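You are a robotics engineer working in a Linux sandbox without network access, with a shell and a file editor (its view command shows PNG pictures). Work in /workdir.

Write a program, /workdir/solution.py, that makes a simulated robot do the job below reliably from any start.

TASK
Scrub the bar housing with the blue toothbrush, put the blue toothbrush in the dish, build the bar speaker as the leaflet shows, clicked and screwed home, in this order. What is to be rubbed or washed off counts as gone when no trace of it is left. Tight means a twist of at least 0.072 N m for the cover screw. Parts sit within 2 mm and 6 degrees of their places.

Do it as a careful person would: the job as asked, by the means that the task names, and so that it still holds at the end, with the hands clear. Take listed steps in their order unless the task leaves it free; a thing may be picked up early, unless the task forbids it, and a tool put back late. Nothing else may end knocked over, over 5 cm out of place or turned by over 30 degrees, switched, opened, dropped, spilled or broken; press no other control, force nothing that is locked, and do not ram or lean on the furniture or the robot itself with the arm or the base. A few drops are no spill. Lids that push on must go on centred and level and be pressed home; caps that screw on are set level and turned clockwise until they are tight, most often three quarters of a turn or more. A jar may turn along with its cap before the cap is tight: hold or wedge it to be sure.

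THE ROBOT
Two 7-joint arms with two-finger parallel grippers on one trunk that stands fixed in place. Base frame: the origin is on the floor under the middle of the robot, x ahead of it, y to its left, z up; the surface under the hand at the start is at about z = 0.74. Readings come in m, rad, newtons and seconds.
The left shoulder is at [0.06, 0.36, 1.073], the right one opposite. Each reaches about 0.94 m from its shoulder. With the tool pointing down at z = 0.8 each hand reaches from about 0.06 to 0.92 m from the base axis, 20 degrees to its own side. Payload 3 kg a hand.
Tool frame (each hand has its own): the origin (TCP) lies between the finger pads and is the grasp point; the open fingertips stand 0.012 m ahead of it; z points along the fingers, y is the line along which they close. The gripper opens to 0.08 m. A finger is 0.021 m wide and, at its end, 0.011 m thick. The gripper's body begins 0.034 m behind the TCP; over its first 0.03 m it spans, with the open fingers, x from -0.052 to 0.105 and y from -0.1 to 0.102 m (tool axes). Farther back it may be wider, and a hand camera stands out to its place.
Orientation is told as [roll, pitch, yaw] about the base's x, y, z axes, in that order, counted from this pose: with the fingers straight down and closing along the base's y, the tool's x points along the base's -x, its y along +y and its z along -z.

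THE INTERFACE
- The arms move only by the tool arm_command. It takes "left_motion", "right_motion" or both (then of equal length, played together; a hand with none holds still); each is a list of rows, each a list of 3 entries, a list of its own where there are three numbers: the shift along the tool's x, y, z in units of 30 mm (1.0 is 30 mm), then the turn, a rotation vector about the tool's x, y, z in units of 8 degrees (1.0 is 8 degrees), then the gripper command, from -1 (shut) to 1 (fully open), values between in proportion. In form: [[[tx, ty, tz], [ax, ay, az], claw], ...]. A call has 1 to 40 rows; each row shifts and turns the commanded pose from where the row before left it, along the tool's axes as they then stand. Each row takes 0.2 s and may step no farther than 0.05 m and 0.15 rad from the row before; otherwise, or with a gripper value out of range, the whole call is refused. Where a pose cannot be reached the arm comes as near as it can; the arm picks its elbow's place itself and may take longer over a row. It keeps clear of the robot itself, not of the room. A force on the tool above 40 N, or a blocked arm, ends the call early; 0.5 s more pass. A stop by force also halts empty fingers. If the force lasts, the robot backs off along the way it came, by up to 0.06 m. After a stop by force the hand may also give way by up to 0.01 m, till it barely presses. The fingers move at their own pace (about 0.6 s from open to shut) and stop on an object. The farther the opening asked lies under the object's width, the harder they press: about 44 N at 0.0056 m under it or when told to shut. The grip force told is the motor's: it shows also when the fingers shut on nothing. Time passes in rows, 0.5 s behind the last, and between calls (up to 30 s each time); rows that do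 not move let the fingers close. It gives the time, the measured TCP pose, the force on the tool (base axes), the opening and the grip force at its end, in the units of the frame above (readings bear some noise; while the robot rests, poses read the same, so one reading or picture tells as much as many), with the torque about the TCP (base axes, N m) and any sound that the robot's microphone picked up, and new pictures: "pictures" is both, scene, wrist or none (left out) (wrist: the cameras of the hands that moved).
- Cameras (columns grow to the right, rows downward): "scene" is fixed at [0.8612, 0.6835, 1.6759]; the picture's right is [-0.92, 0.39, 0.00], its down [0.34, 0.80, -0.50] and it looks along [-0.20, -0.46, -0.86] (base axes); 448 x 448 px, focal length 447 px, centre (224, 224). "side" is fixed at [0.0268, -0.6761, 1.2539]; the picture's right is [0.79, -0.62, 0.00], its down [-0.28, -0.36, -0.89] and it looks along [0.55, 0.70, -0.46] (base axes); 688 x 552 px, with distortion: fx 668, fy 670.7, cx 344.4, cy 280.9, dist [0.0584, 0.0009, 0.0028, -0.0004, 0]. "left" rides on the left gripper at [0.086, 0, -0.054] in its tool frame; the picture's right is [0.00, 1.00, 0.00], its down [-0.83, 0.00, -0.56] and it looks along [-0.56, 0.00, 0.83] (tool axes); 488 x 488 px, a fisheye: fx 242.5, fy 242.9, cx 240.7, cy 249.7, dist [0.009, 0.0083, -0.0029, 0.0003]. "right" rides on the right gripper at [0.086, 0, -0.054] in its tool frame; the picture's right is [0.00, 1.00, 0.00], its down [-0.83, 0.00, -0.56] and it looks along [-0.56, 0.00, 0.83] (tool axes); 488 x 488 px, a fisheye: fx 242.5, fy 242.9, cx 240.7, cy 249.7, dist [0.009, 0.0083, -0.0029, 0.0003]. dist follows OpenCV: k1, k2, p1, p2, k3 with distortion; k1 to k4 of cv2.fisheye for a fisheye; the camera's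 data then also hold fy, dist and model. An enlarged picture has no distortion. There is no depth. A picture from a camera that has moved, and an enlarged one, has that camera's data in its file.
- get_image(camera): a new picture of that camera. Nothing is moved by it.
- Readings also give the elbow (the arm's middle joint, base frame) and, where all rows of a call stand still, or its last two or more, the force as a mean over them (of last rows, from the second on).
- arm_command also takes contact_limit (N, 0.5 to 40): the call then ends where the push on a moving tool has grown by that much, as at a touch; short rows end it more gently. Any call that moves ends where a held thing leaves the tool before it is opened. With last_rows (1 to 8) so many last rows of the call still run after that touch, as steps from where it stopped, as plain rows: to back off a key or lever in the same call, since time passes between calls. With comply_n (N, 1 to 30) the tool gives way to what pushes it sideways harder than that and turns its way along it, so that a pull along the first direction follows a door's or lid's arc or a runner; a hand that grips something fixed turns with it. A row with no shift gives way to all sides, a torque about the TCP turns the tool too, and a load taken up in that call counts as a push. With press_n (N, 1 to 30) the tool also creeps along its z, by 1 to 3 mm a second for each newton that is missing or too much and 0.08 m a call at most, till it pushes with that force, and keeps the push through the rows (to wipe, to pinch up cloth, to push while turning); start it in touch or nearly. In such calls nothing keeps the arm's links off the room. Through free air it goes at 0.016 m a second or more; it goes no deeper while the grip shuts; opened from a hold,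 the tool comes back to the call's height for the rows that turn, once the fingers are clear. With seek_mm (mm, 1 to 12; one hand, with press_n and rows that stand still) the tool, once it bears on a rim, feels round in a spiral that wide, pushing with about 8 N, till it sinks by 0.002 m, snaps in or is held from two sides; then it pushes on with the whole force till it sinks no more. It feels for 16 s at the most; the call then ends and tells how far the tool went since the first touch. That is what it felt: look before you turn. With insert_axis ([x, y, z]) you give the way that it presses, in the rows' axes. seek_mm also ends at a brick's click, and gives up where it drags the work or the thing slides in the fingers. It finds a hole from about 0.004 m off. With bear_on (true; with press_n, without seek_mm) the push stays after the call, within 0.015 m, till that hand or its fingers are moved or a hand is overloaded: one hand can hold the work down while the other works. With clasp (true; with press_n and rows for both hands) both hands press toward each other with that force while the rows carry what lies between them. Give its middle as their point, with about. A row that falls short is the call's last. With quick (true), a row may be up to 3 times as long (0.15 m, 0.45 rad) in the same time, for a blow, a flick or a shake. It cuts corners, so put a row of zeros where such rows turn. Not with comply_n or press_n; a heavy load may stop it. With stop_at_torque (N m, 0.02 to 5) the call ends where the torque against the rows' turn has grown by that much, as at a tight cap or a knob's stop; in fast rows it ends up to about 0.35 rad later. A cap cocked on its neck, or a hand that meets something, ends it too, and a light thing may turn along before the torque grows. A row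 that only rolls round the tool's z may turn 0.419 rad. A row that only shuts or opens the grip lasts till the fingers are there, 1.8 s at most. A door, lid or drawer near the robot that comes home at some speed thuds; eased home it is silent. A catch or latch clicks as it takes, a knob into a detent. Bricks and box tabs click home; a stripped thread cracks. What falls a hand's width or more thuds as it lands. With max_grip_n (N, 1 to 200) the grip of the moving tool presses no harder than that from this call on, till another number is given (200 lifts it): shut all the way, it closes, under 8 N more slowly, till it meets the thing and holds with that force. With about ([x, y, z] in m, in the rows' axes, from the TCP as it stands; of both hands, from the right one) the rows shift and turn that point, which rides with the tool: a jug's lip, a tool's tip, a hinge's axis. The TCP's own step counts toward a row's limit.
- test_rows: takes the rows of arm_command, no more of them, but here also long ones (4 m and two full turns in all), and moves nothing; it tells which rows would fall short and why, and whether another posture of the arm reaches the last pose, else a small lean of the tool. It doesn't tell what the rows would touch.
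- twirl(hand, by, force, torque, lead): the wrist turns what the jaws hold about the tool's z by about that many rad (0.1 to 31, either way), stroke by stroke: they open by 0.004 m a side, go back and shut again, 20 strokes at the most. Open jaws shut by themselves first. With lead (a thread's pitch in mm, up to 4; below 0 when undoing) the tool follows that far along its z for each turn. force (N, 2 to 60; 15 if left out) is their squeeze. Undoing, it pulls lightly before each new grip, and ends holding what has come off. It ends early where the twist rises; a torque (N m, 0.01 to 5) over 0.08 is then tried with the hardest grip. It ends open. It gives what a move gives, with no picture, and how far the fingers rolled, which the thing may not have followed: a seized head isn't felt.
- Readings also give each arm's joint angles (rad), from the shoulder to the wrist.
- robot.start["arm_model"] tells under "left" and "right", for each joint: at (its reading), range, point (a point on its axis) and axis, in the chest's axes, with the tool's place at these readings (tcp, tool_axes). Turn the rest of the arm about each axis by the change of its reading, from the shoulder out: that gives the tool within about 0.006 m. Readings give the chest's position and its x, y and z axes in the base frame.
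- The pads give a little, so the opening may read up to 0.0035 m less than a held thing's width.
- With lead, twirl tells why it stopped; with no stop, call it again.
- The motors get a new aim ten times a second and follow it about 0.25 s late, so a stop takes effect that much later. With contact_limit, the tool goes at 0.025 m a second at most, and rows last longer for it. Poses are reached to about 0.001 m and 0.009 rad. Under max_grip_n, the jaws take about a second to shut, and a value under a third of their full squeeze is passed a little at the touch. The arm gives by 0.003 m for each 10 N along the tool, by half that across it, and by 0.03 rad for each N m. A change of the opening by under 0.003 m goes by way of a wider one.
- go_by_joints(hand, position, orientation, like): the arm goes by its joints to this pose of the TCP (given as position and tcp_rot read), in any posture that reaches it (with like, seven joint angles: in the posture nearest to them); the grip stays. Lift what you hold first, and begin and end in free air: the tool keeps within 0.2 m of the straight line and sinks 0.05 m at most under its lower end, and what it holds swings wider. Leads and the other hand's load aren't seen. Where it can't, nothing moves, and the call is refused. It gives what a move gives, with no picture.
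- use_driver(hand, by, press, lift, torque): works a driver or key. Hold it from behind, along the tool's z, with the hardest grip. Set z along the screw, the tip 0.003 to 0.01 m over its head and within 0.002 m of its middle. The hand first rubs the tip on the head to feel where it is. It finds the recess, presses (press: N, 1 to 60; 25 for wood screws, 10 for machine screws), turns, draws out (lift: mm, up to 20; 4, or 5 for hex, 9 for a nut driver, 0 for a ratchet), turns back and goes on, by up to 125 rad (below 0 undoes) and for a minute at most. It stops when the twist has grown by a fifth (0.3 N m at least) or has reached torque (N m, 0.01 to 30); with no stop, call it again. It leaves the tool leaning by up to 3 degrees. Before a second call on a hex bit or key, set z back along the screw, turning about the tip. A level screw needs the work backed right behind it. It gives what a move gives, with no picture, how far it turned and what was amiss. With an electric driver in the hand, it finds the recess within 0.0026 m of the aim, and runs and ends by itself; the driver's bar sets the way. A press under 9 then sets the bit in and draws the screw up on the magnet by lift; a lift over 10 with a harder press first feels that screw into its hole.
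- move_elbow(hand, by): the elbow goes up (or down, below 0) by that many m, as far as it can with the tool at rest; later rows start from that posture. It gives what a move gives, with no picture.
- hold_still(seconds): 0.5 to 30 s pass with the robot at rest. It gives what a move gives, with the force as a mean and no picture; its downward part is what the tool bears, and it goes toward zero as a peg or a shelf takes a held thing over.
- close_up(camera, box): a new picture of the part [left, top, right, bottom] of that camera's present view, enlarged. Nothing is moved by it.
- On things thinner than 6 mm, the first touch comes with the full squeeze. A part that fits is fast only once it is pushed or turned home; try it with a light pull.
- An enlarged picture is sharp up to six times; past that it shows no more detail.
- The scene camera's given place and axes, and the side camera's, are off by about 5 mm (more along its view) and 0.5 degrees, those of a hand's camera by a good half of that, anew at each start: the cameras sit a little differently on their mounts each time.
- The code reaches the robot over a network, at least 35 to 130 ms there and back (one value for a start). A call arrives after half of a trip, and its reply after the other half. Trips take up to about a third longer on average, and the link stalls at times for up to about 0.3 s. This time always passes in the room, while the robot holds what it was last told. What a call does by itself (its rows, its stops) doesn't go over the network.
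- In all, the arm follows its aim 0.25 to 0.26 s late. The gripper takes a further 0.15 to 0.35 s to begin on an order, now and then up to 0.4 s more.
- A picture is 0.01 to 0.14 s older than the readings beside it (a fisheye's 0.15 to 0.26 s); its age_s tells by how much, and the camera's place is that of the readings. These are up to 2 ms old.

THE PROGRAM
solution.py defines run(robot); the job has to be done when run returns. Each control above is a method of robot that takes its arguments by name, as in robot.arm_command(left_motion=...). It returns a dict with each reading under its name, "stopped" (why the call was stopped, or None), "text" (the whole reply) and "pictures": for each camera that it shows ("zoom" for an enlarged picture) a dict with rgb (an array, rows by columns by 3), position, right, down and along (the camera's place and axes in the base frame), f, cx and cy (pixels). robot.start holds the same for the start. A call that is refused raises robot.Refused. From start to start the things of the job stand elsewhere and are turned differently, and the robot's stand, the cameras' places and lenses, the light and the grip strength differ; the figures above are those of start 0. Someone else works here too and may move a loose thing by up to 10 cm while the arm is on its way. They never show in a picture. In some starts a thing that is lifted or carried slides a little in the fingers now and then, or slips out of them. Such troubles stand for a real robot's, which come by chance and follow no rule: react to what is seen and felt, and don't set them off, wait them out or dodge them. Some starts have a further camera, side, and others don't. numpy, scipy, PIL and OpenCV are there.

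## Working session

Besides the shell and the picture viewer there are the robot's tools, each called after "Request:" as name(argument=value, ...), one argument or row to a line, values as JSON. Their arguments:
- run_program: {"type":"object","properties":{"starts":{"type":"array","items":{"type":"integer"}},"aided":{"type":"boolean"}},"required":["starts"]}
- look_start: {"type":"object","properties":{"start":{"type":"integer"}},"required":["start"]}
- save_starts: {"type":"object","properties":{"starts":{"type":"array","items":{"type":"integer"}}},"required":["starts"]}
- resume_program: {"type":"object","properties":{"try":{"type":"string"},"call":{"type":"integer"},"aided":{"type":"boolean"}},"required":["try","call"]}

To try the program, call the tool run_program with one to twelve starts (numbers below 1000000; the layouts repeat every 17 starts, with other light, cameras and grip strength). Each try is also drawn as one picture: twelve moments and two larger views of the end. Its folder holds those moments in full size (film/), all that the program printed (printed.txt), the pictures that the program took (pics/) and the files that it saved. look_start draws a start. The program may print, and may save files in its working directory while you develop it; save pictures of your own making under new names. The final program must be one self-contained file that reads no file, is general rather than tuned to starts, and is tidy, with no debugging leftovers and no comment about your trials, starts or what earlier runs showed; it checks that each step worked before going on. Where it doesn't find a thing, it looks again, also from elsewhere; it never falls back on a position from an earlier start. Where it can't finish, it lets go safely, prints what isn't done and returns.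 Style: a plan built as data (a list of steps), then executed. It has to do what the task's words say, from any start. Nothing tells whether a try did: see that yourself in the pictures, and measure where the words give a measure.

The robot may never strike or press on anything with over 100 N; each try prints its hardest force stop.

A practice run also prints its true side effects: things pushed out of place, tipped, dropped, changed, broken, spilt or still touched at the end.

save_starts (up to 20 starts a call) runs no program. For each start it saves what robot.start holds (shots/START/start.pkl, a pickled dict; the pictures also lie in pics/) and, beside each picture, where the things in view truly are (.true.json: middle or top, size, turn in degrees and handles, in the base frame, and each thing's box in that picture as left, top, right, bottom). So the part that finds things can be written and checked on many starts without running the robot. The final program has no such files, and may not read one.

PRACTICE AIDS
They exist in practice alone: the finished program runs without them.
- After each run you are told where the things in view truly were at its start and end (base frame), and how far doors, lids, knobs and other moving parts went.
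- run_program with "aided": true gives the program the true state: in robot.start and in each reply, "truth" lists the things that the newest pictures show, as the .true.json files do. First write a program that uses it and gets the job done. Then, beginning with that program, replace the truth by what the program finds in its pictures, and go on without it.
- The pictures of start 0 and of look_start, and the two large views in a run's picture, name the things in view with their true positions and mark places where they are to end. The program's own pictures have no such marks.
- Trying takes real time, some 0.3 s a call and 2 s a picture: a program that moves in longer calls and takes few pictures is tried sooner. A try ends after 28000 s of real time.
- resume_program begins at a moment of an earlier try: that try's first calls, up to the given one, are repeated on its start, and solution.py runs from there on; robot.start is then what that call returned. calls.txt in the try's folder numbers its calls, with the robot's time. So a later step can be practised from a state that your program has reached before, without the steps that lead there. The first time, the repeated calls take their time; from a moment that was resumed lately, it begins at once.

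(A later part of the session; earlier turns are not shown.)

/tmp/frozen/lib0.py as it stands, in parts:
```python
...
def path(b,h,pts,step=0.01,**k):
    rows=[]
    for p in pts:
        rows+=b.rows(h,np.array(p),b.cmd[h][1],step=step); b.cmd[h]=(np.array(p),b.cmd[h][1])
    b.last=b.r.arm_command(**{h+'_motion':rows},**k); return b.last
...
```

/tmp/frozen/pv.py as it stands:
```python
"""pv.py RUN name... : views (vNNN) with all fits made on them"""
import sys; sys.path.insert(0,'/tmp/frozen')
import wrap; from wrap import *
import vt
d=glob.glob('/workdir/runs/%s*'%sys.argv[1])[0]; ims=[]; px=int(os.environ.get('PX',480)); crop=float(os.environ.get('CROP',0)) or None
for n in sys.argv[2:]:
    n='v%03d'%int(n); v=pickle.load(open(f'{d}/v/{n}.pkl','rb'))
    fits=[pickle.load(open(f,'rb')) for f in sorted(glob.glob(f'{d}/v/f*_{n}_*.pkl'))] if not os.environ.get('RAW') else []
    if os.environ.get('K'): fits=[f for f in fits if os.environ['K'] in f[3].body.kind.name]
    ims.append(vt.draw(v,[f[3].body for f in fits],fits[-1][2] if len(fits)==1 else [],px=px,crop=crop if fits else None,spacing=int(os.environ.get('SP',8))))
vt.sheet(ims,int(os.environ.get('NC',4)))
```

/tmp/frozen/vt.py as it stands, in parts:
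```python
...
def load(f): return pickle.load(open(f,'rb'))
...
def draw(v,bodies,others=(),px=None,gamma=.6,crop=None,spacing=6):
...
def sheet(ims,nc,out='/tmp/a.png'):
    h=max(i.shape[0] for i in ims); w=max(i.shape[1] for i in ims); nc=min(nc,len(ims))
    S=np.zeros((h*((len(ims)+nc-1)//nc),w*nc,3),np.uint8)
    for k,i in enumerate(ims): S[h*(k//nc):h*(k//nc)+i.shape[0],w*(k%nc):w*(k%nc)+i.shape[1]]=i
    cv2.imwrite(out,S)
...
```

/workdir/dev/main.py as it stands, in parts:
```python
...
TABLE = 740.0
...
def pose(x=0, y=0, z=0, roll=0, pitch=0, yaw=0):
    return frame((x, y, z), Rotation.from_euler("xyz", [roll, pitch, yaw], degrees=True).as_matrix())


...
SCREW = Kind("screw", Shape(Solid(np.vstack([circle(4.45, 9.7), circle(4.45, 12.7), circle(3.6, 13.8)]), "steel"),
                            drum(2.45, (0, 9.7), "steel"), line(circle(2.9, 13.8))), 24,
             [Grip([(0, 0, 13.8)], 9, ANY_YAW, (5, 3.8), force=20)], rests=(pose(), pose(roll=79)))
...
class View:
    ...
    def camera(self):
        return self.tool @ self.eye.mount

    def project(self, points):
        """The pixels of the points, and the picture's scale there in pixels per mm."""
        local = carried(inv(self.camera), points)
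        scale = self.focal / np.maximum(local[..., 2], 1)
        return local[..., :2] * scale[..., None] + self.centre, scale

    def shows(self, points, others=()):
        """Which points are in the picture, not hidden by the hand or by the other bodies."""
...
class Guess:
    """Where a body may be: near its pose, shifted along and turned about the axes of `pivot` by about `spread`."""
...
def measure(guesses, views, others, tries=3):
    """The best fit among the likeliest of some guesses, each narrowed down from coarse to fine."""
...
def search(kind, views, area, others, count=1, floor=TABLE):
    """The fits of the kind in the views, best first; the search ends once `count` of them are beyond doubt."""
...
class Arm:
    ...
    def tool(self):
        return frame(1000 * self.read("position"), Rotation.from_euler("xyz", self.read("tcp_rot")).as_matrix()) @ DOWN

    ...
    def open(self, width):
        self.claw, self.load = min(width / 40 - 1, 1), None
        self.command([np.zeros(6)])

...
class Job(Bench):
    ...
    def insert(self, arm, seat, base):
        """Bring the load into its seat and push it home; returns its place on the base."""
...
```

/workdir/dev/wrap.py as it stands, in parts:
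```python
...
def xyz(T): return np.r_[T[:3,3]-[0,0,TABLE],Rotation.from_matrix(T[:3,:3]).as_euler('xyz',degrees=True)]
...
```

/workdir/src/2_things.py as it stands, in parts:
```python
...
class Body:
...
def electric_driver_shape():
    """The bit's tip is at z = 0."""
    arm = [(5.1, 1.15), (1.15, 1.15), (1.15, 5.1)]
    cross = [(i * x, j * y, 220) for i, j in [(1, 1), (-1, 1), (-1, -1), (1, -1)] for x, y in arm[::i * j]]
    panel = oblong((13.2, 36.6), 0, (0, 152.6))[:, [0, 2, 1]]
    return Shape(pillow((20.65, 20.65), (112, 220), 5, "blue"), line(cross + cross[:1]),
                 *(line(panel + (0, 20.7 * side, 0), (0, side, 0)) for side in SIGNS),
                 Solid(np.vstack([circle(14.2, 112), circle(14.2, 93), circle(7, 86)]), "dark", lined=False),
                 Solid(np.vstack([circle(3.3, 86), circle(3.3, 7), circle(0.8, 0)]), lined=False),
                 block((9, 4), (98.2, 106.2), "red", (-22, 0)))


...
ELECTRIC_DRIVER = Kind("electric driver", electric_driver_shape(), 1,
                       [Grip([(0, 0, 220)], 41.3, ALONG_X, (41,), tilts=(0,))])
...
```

View /tmp/a.png

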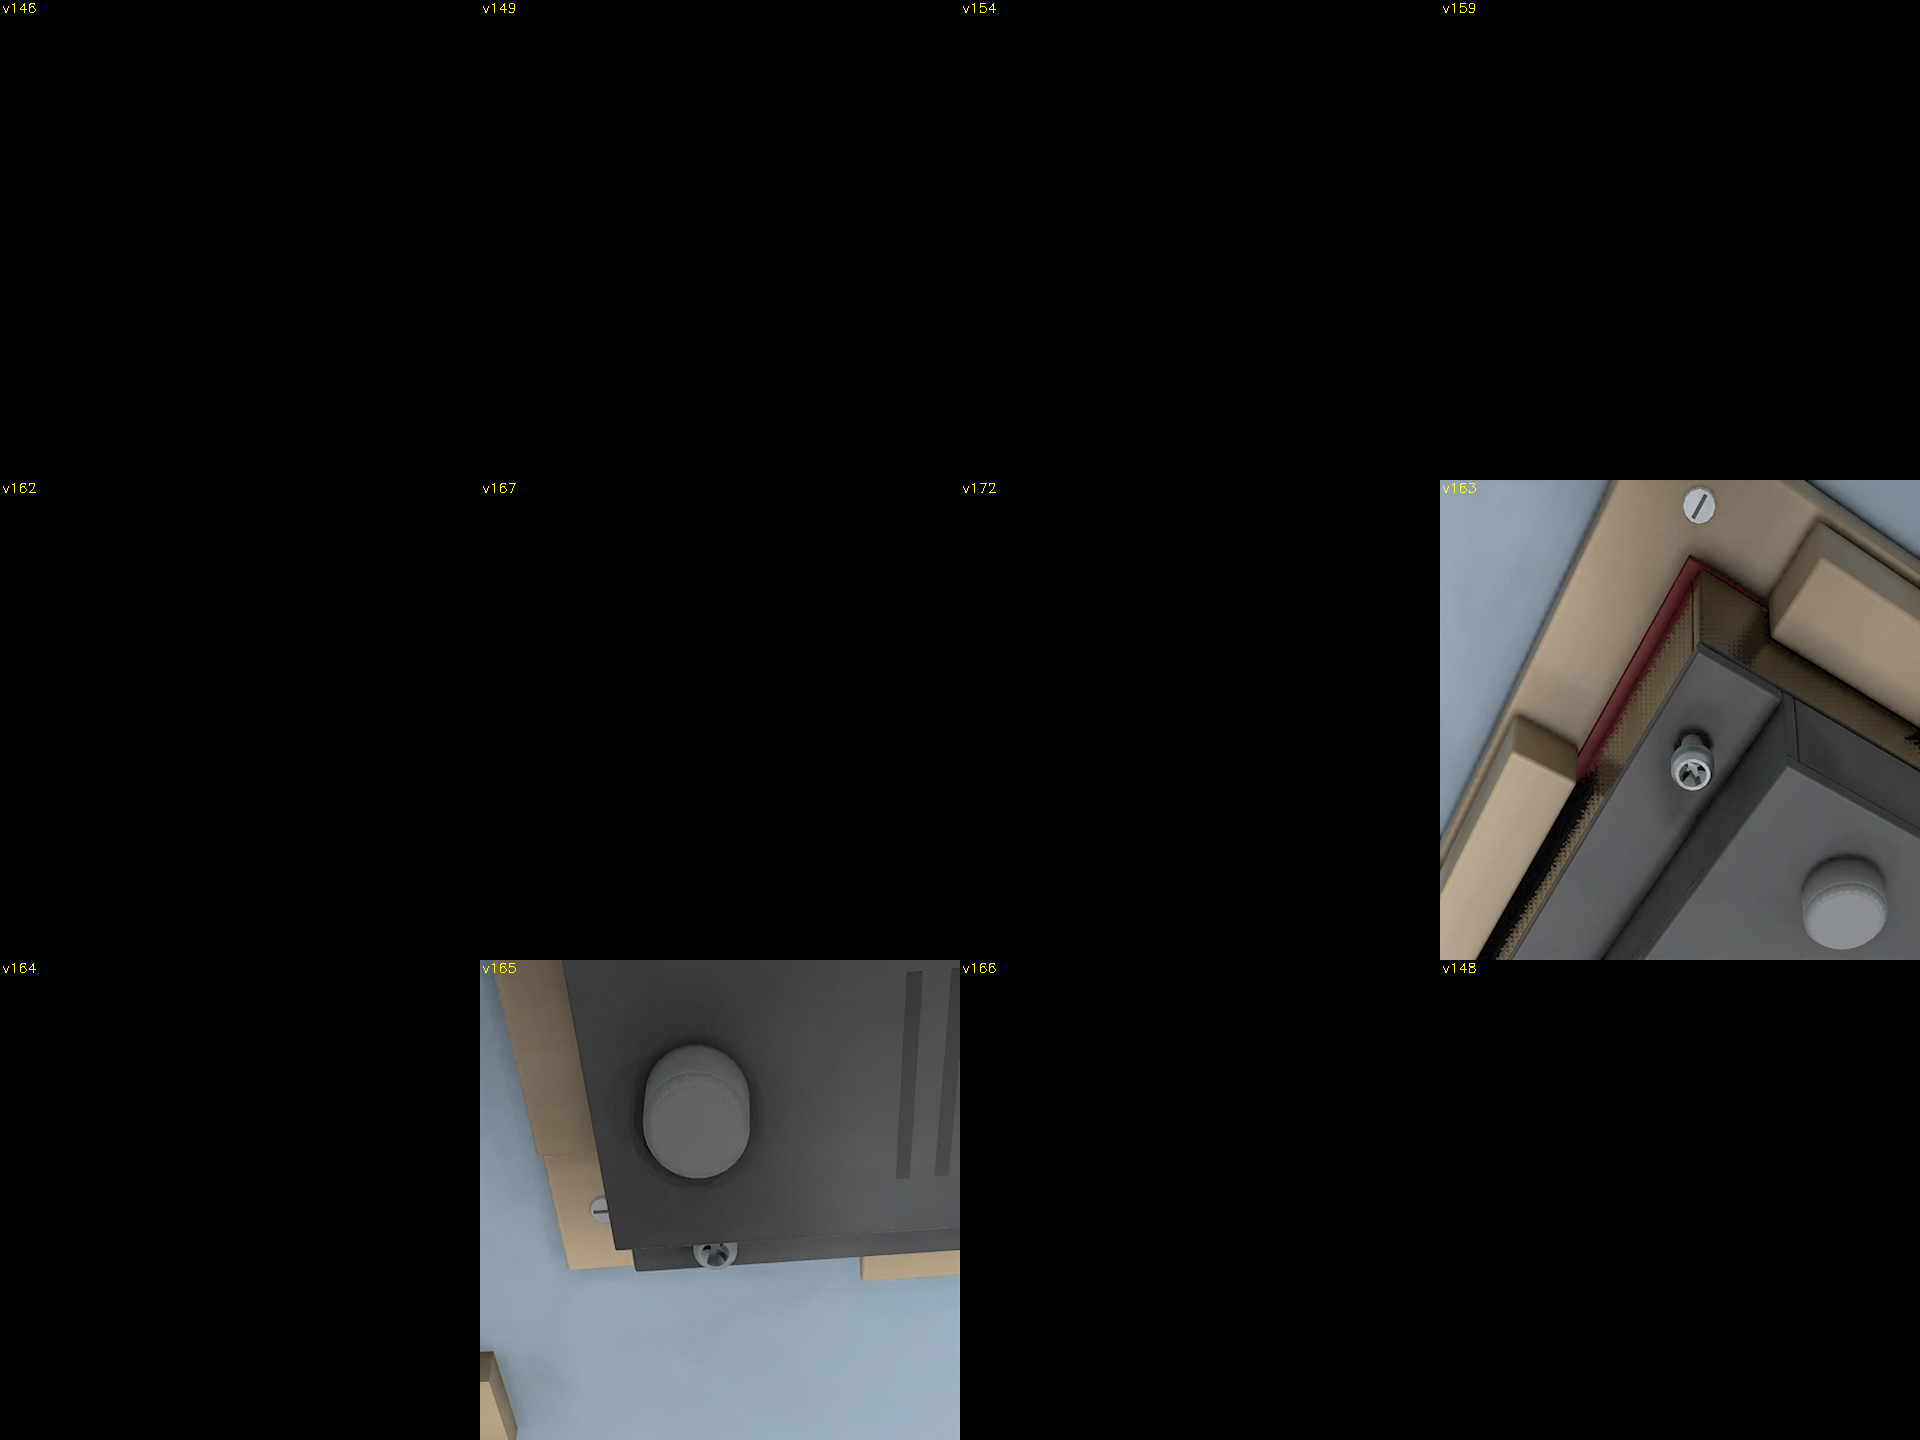

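```bash
cd /workdir; cat dev/pv.py | head -40; python3 dev/pv.py 050_start27 146 149 154 159 162 167 172 166
```

```text
"""pv.py RUN name... : views (vNNN) with all fits made on them"""
import sys; sys.path.insert(0,'/workdir/dev')
import wrap; from wrap import *
import vt
d=glob.glob('/workdir/runs/%s*'%sys.argv[1])[0]; ims=[]; px=int(os.environ.get('PX',480)); crop=float(os.environ.get('CROP',0)) or None
for n in sys.argv[2:]:
    n='v%03d'%int(n); v=pickle.load(open(f'{d}/v/{n}.pkl','rb'))
    fits=[pickle.load(open(f,'rb')) for f in sorted(glob.glob(f'{d}/v/f*_{n}_*.pkl'))] if not os.environ.get('RAW') else []
    if os.environ.get('K'): fits=[f for f in fits if os.environ['K'] in f[3].body.kind.name]
    ims.append(vt.draw(v,[f[3].body for f in fits],fits[-1][2] if len(fits)==1 else [],px=px,crop=crop if fits else None,spacing=int(os.environ.get('SP',8))))
vt.sheet(ims,int(os.environ.get('NC',4)))
```

View /tmp/a.png

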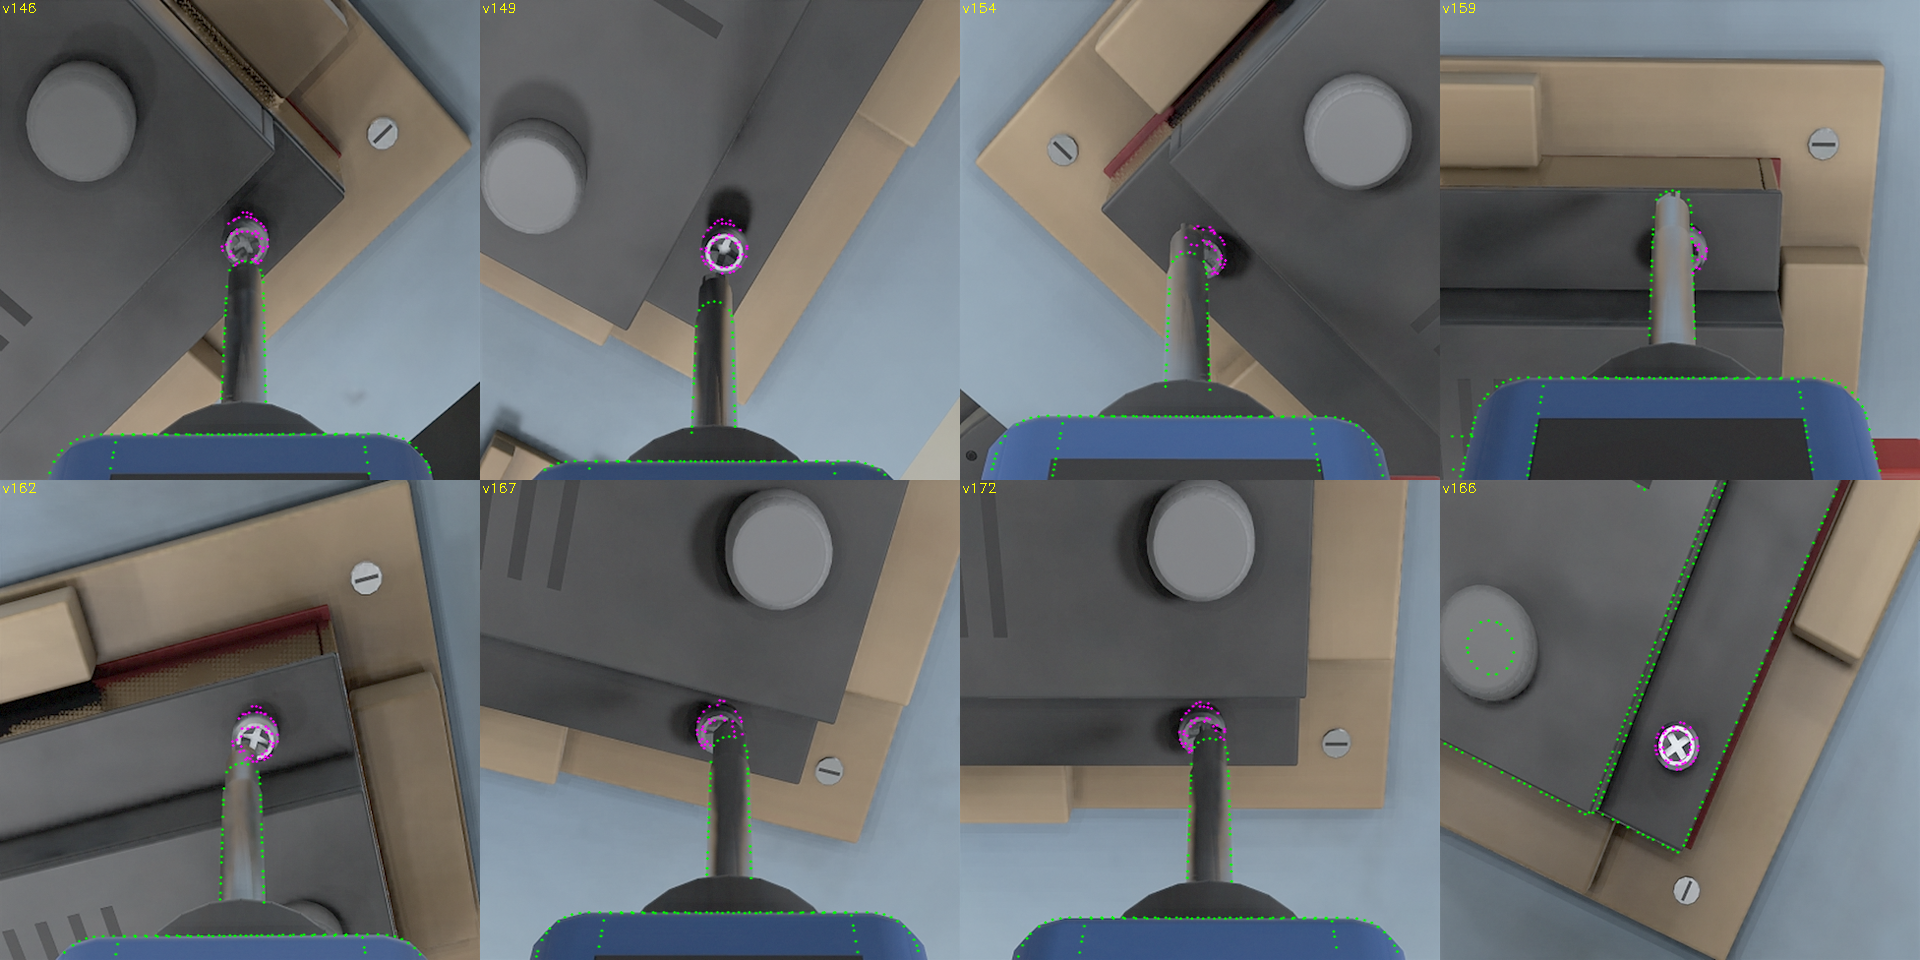

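```bash
cd /workdir; sed -i 's/circle(14.2, 93), circle(7, 86)\]), "dark", lined=False)/circle(14.2, 93), circle(7, 86)]), "dark")/' src/2_things.py; bash dev/build.sh; cat > /tmp/e1.py <<'E'
import sys; sys.path.insert(0,'/workdir/dev')
from wrap import *
import vt
ims=[]
for run,ns in [('050_start27',(146,149,154,159,162,167,172)),]:
  for n in ns:
    v=pickle.load(open('/workdir/runs/%s/v/v%03d.pkl'%(run,n),'rb'))
    g,_,_,f=pickle.load(open(sorted(glob.glob('/workdir/runs/%s/v/f*_v%03d_electric*.pkl'%(run,n)))[0],'rb'))
    if n==ns[0]: hold0=inv(v.tool)@f.body.pose
    pads=v.tool@pose(z=8); fits=[]
    for s in (0,2.5,5,7):
        gs=[Guess(Body(ELECTRIC_DRIVER,v.tool@pose(z=-s)@hold0),(0.7,0.3,0.7,0.7,2,1),pads)]
        fits.append(measure(gs,[v],[]))
    print(n,*['| %s e%.2f'%((inv(v.tool)@f.body.pose)[:3,3],f.edges) for f in fits])
    f=max(fits,key=lambda f:f.quality); ims.append(vt.draw(v,[f.body],[],px=480,spacing=8))
vt.sheet(ims,4)
E
OMP_NUM_THREADS=1 python3 /tmp/e1.py; grep -n "search screw\|SETBACK\|STEP \(1[89]\|2\)" runs/050_start24/log.txt | sed -n '1p;/STEP 18/,/STEP 22/p' | cut -c1-260 | head -24
```

```text
146 | [ -1.03   1.33 190.6 ] e0.75 | [ -0.4    1.34 188.88] e0.74 | [  0.32   1.34 186.93] e0.72 | [  0.9    1.33 185.34] e0.69
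149 | [ -2.64   0.62 189.25] e0.81 | [ -1.92   0.63 187.43] e0.82 | [ -1.22   0.64 185.57] e0.82 | [ -0.67   0.64 184.07] e0.81
154 | [ -2.36   0.29 188.79] e0.71 | [ -1.67   0.28 187.04] e0.74 | [ -1.14   0.26 185.63] e0.76 | [ -0.74   0.27 184.54] e0.75
159 | [  4.05   0.09 191.14] e0.71 | [  4.44   0.09 190.15] e0.70 | [  5.17   0.14 188.2 ] e0.63 | [  6.23   0.21 186.31] e0.58
162 | [  2.75  -0.45 190.13] e0.72 | [  3.79  -0.4  188.27] e0.73 | [  4.56  -0.37 186.45] e0.72 | [  5.1   -0.36 184.94] e0.72
167 | [  3.83  -0.03 189.92] e0.73 | [  4.55   0.   188.13] e0.74 | [  5.29   0.02 186.47] e0.74 | [  5.78   0.05 185.15] e0.72
172 | [  3.92   0.02 189.93] e0.76 | [  4.63   0.04 188.22] e0.76 | [  5.19   0.05 186.52] e0.76 | [  5.98   0.07 185.02] e0.73
77:  61  134  363   search screw | [ 660.4 -429.6   -0.     0.     0.     0. ] e0.42 c0.84 q0.38 | [ 558.  -262.3    0.     0.     0.     0. ] e0.44 c0.80 q0.38 | [ 428.7 -238.2   -0.     0.    -0.    -0. ] e0.48 c0.67 q0.37 | [871.8 366.3   2.4   2.7   0.2   
2045:2098 4906 6815 STEP 18 fit the screw
2048:2101 4913 6828   search screw | [ 661.  -429.3    0.    -0.     0.    -0. ] e0.67 c0.80 q0.57 v455
2057:2108 4932 6845 SETBACK a finger met something beside the screw
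2060:2111 4936 6857   search screw | [ 661.1 -429.4    0.    -0.     0.    -0. ] e0.64 c0.80 q0.55 v457
2088:2137 4984 6929 STEP 19 fit the screw
2091:2140 4991 6942   search screw | [ 558.3 -263.1    0.     0.     0.     0. ] e0.83 c0.82 q0.73 v462
2119:2166 5044 7014 STEP 20 fit the screw
2122:2169 5052 7028   search screw | [ 428.2 -238.5    0.    -0.     0.    -0. ] e0.80 c0.89 q0.74 v467
2150:2195 5100 7087 STEP 21 fit the screw
2155:2200 5113 7099   search screw v472
2177:2231 5168 7175   search screw | [ 465.2 -348.3    2.5   79.     0.    90.7] e0.27 c0.51 q0.12 | [ 470.3 -206.4   -0.     0.     0.     0. ] e0.38 c0.25 q0.12 | [ 492.7 -243.5   10.1   -0.    -0.     0. ] e0.36 c0.24 q0.11 | [ 490.6 -253.2    0.     0.    
2180:2234 5192 7197   search screw | [ 486.5 -358.5    2.6   79.5    0.  -175.3] e0.24 c0.61 q0.15 | [ 478.5 -347.2    2.5   79.2    0.   -90.4] e0.28 c0.41 q0.11 v483
2205:2268 5260 7280   search screw | [719.1 604.5   2.5  79.   -0.  179.5] e0.41 c0.29 q0.13 | [ 480.7 -255.     2.5   79.     0.    91.6] e0.31 c0.33 q0.11 | [ 492.8 -307.4   -0.     0.    -0.    -0. ] e0.30 c0.21 q0.09 | [ 492.5 -223.4    2.5   79.    -0.   
2210:2273 5286 7297   search screw v494
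2211:2273 5286 7297 SETBACK the screw is not to be seen
2233:2304 5349 7368   search screw | [ 495.3 -334.1   11.2   79.     0.    -1.6] e0.38 c0.46 q0.15 | [ 468.7 -350.4    2.5   78.9   -0.   121.2] e0.36 c0.36 q0.13 | [ 492.5 -244.5   10.4   -0.    -0.     0. ] e0.33 c0.22 q0.10 | [ 505.3 -317.2    2.5   78.9   
2236:2307 5366 7384   search screw | [ 486.8 -359.     6.1   90.6   -0.2  179.7] e0.36 c0.62 q0.18 v505
2239:2310 5374 7398   search screw | [ 486.2 -358.5    5.5   88.6    0.   178.3] e0.33 c0.58 q0.16 | [ 477.8 -347.     2.5   79.     0.   -89.1] e0.21 c0.38 q0.08 | [ 460.7 -331.4    2.5   79.     0.     0.6] e0.15 c0.41 q0.05 v506
2264:2344 5445 7488   search screw | [ 468.9 -241.4    2.5   79.    -0.     1.7] e0.45 c0.21 q0.13 | [ 469.  -345.8    4.7   79.9    0.5   93.5] e0.35 c0.27 q0.10 | [ 479.3 -309.     2.5   79.    -0.   179.2] e0.26 c0.19 q0.07 | [ 621.6 -177.     2.5   79.    
2267:2347 5469 7516   search screw | [ 470.1 -251.9    8.5   -0.1   -0.1    0. ] e0.34 c0.17 q0.10 | [ 487.3 -255.8    2.5   79.    -0.  -106.5] e0.29 c0.24 q0.09 v517
2268:2347 5469 7516 SETBACK the screw is not to be seen
2294:2382 5558 7643   search screw | [ 465.9 -348.2    2.5   79.     0.    92. ] e0.29 c0.48 q0.13 | [ 476.  -251.8    2.5   79.     0.   -60.6] e0.32 c0.33 q0.12 | [ 491.9 -255.     9.    -0.     0.    -0. ] e0.34 c0.31 q0.12 | [ 474.9 -255.1    9.9   -0.    
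2297:2385 5580 7673   search screw | [ 485.8 -359.1    5.8   89.     0.2 -178.8] e0.46 c0.25 q0.11 | [ 465.5 -331.4    5.5   89.7   -0.5   -0.9] e0.40 c0.09 q0.08 v528
```

View /tmp/a.png

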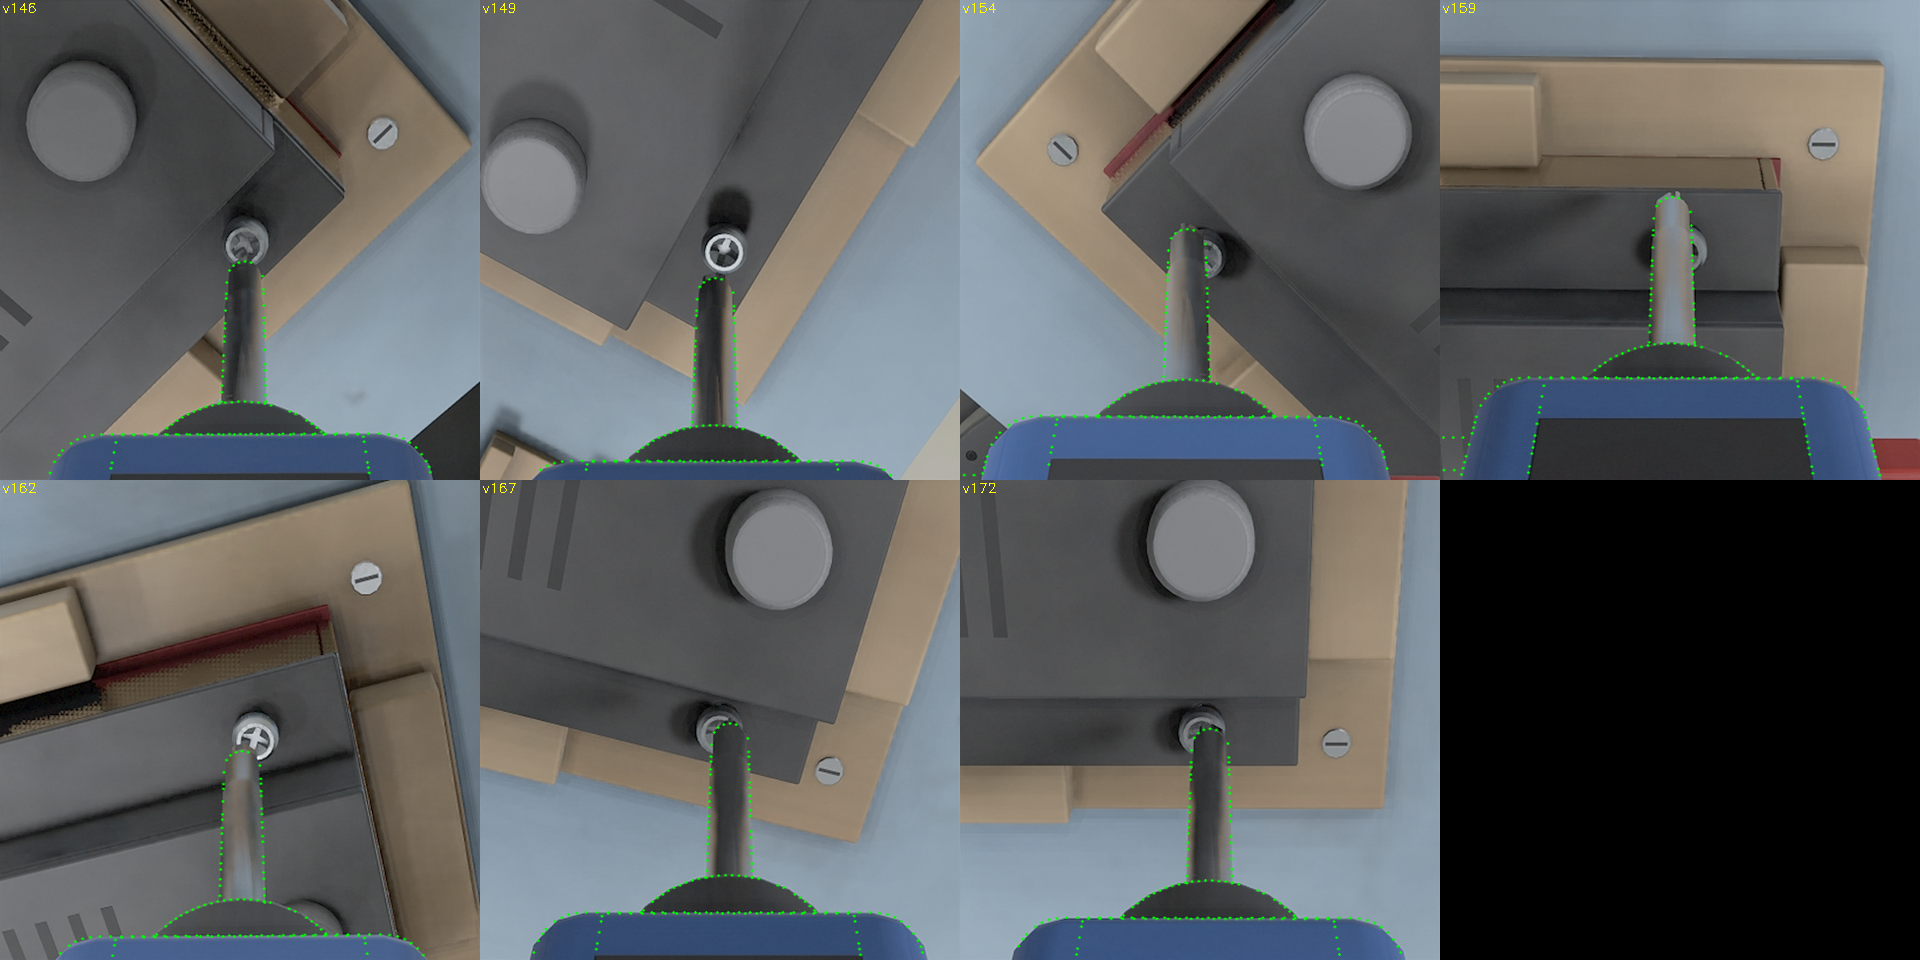

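```bash
cd /workdir; cat > /tmp/e2.py <<'E'
import sys; sys.path.insert(0,'/workdir/dev')
from wrap import *
import vt
run='051_start24'
vs=[pickle.load(open('/workdir/runs/%s/v/v%03d.pkl'%(run,n),'rb')) for n in range(1,21)]
p=np.array([450,-95,750.]); ims=[]
for v in vs:
    if v.shows(p[None])[0] and v.project(p)[1]>1.0:
        u,s=v.project(p); h=int(45*s); im=cv2.getRectSubPix(v.rgb,(2*h,2*h),tuple(map(float,u))); ims.append(cv2.resize(im,(380,380),interpolation=cv2.INTER_CUBIC)); print(v.name,s,v.camera[:3,3])
while len(ims)%5: ims.append(ims[0]*0)
cv2.imwrite('/tmp/a.png',np.vstack([np.hstack(ims[i:i+5]) for i in range(0,len(ims),5)])[...,::-1])
job=pickle.load(open('/workdir/runs/050_start24/s01.pkl','rb'))[0]
for fl in (0,7.2):
  print(fl,*['| %s e%.2f c%.2f q%.2f'%(xyz(f.body.pose),f.edges,f.colour,f.quality) for f in search(SCREW,vs[2:12],np.array([(420,-130),(480,-60)]),[b for b in job.bodies if b.kind is not SCREW],floor=TABLE+fl)[:3]])
E
OMP_NUM_THREADS=1 python3 /tmp/e2.py
```

```text
v007 1.3618869584636226 [ 513.93   70.53 1108.33]
v010 1.3488013622976693 [ 515.02 -148.42 1111.23]
v013 3.1126350295013645 [449.42  -4.24 916.06]
v014 3.5247949099264577 [ 468.43 -146.11  915.31]
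v020 2.8903643526955345 [515.69 -68.7  939.61]
0 | [ 446.3  -109.98   -0.      0.      0.      0.  ] e0.60 c0.95 q0.35
7.2 | [ 447.74 -110.84    7.2    -0.      0.     -0.  ] e0.61 c0.94 q0.59[ WARN:0@1.891] global loadsave.cpp:1063 imwrite_ Unsupported depth image for selected encoder is fallbacked to CV_8U.
```

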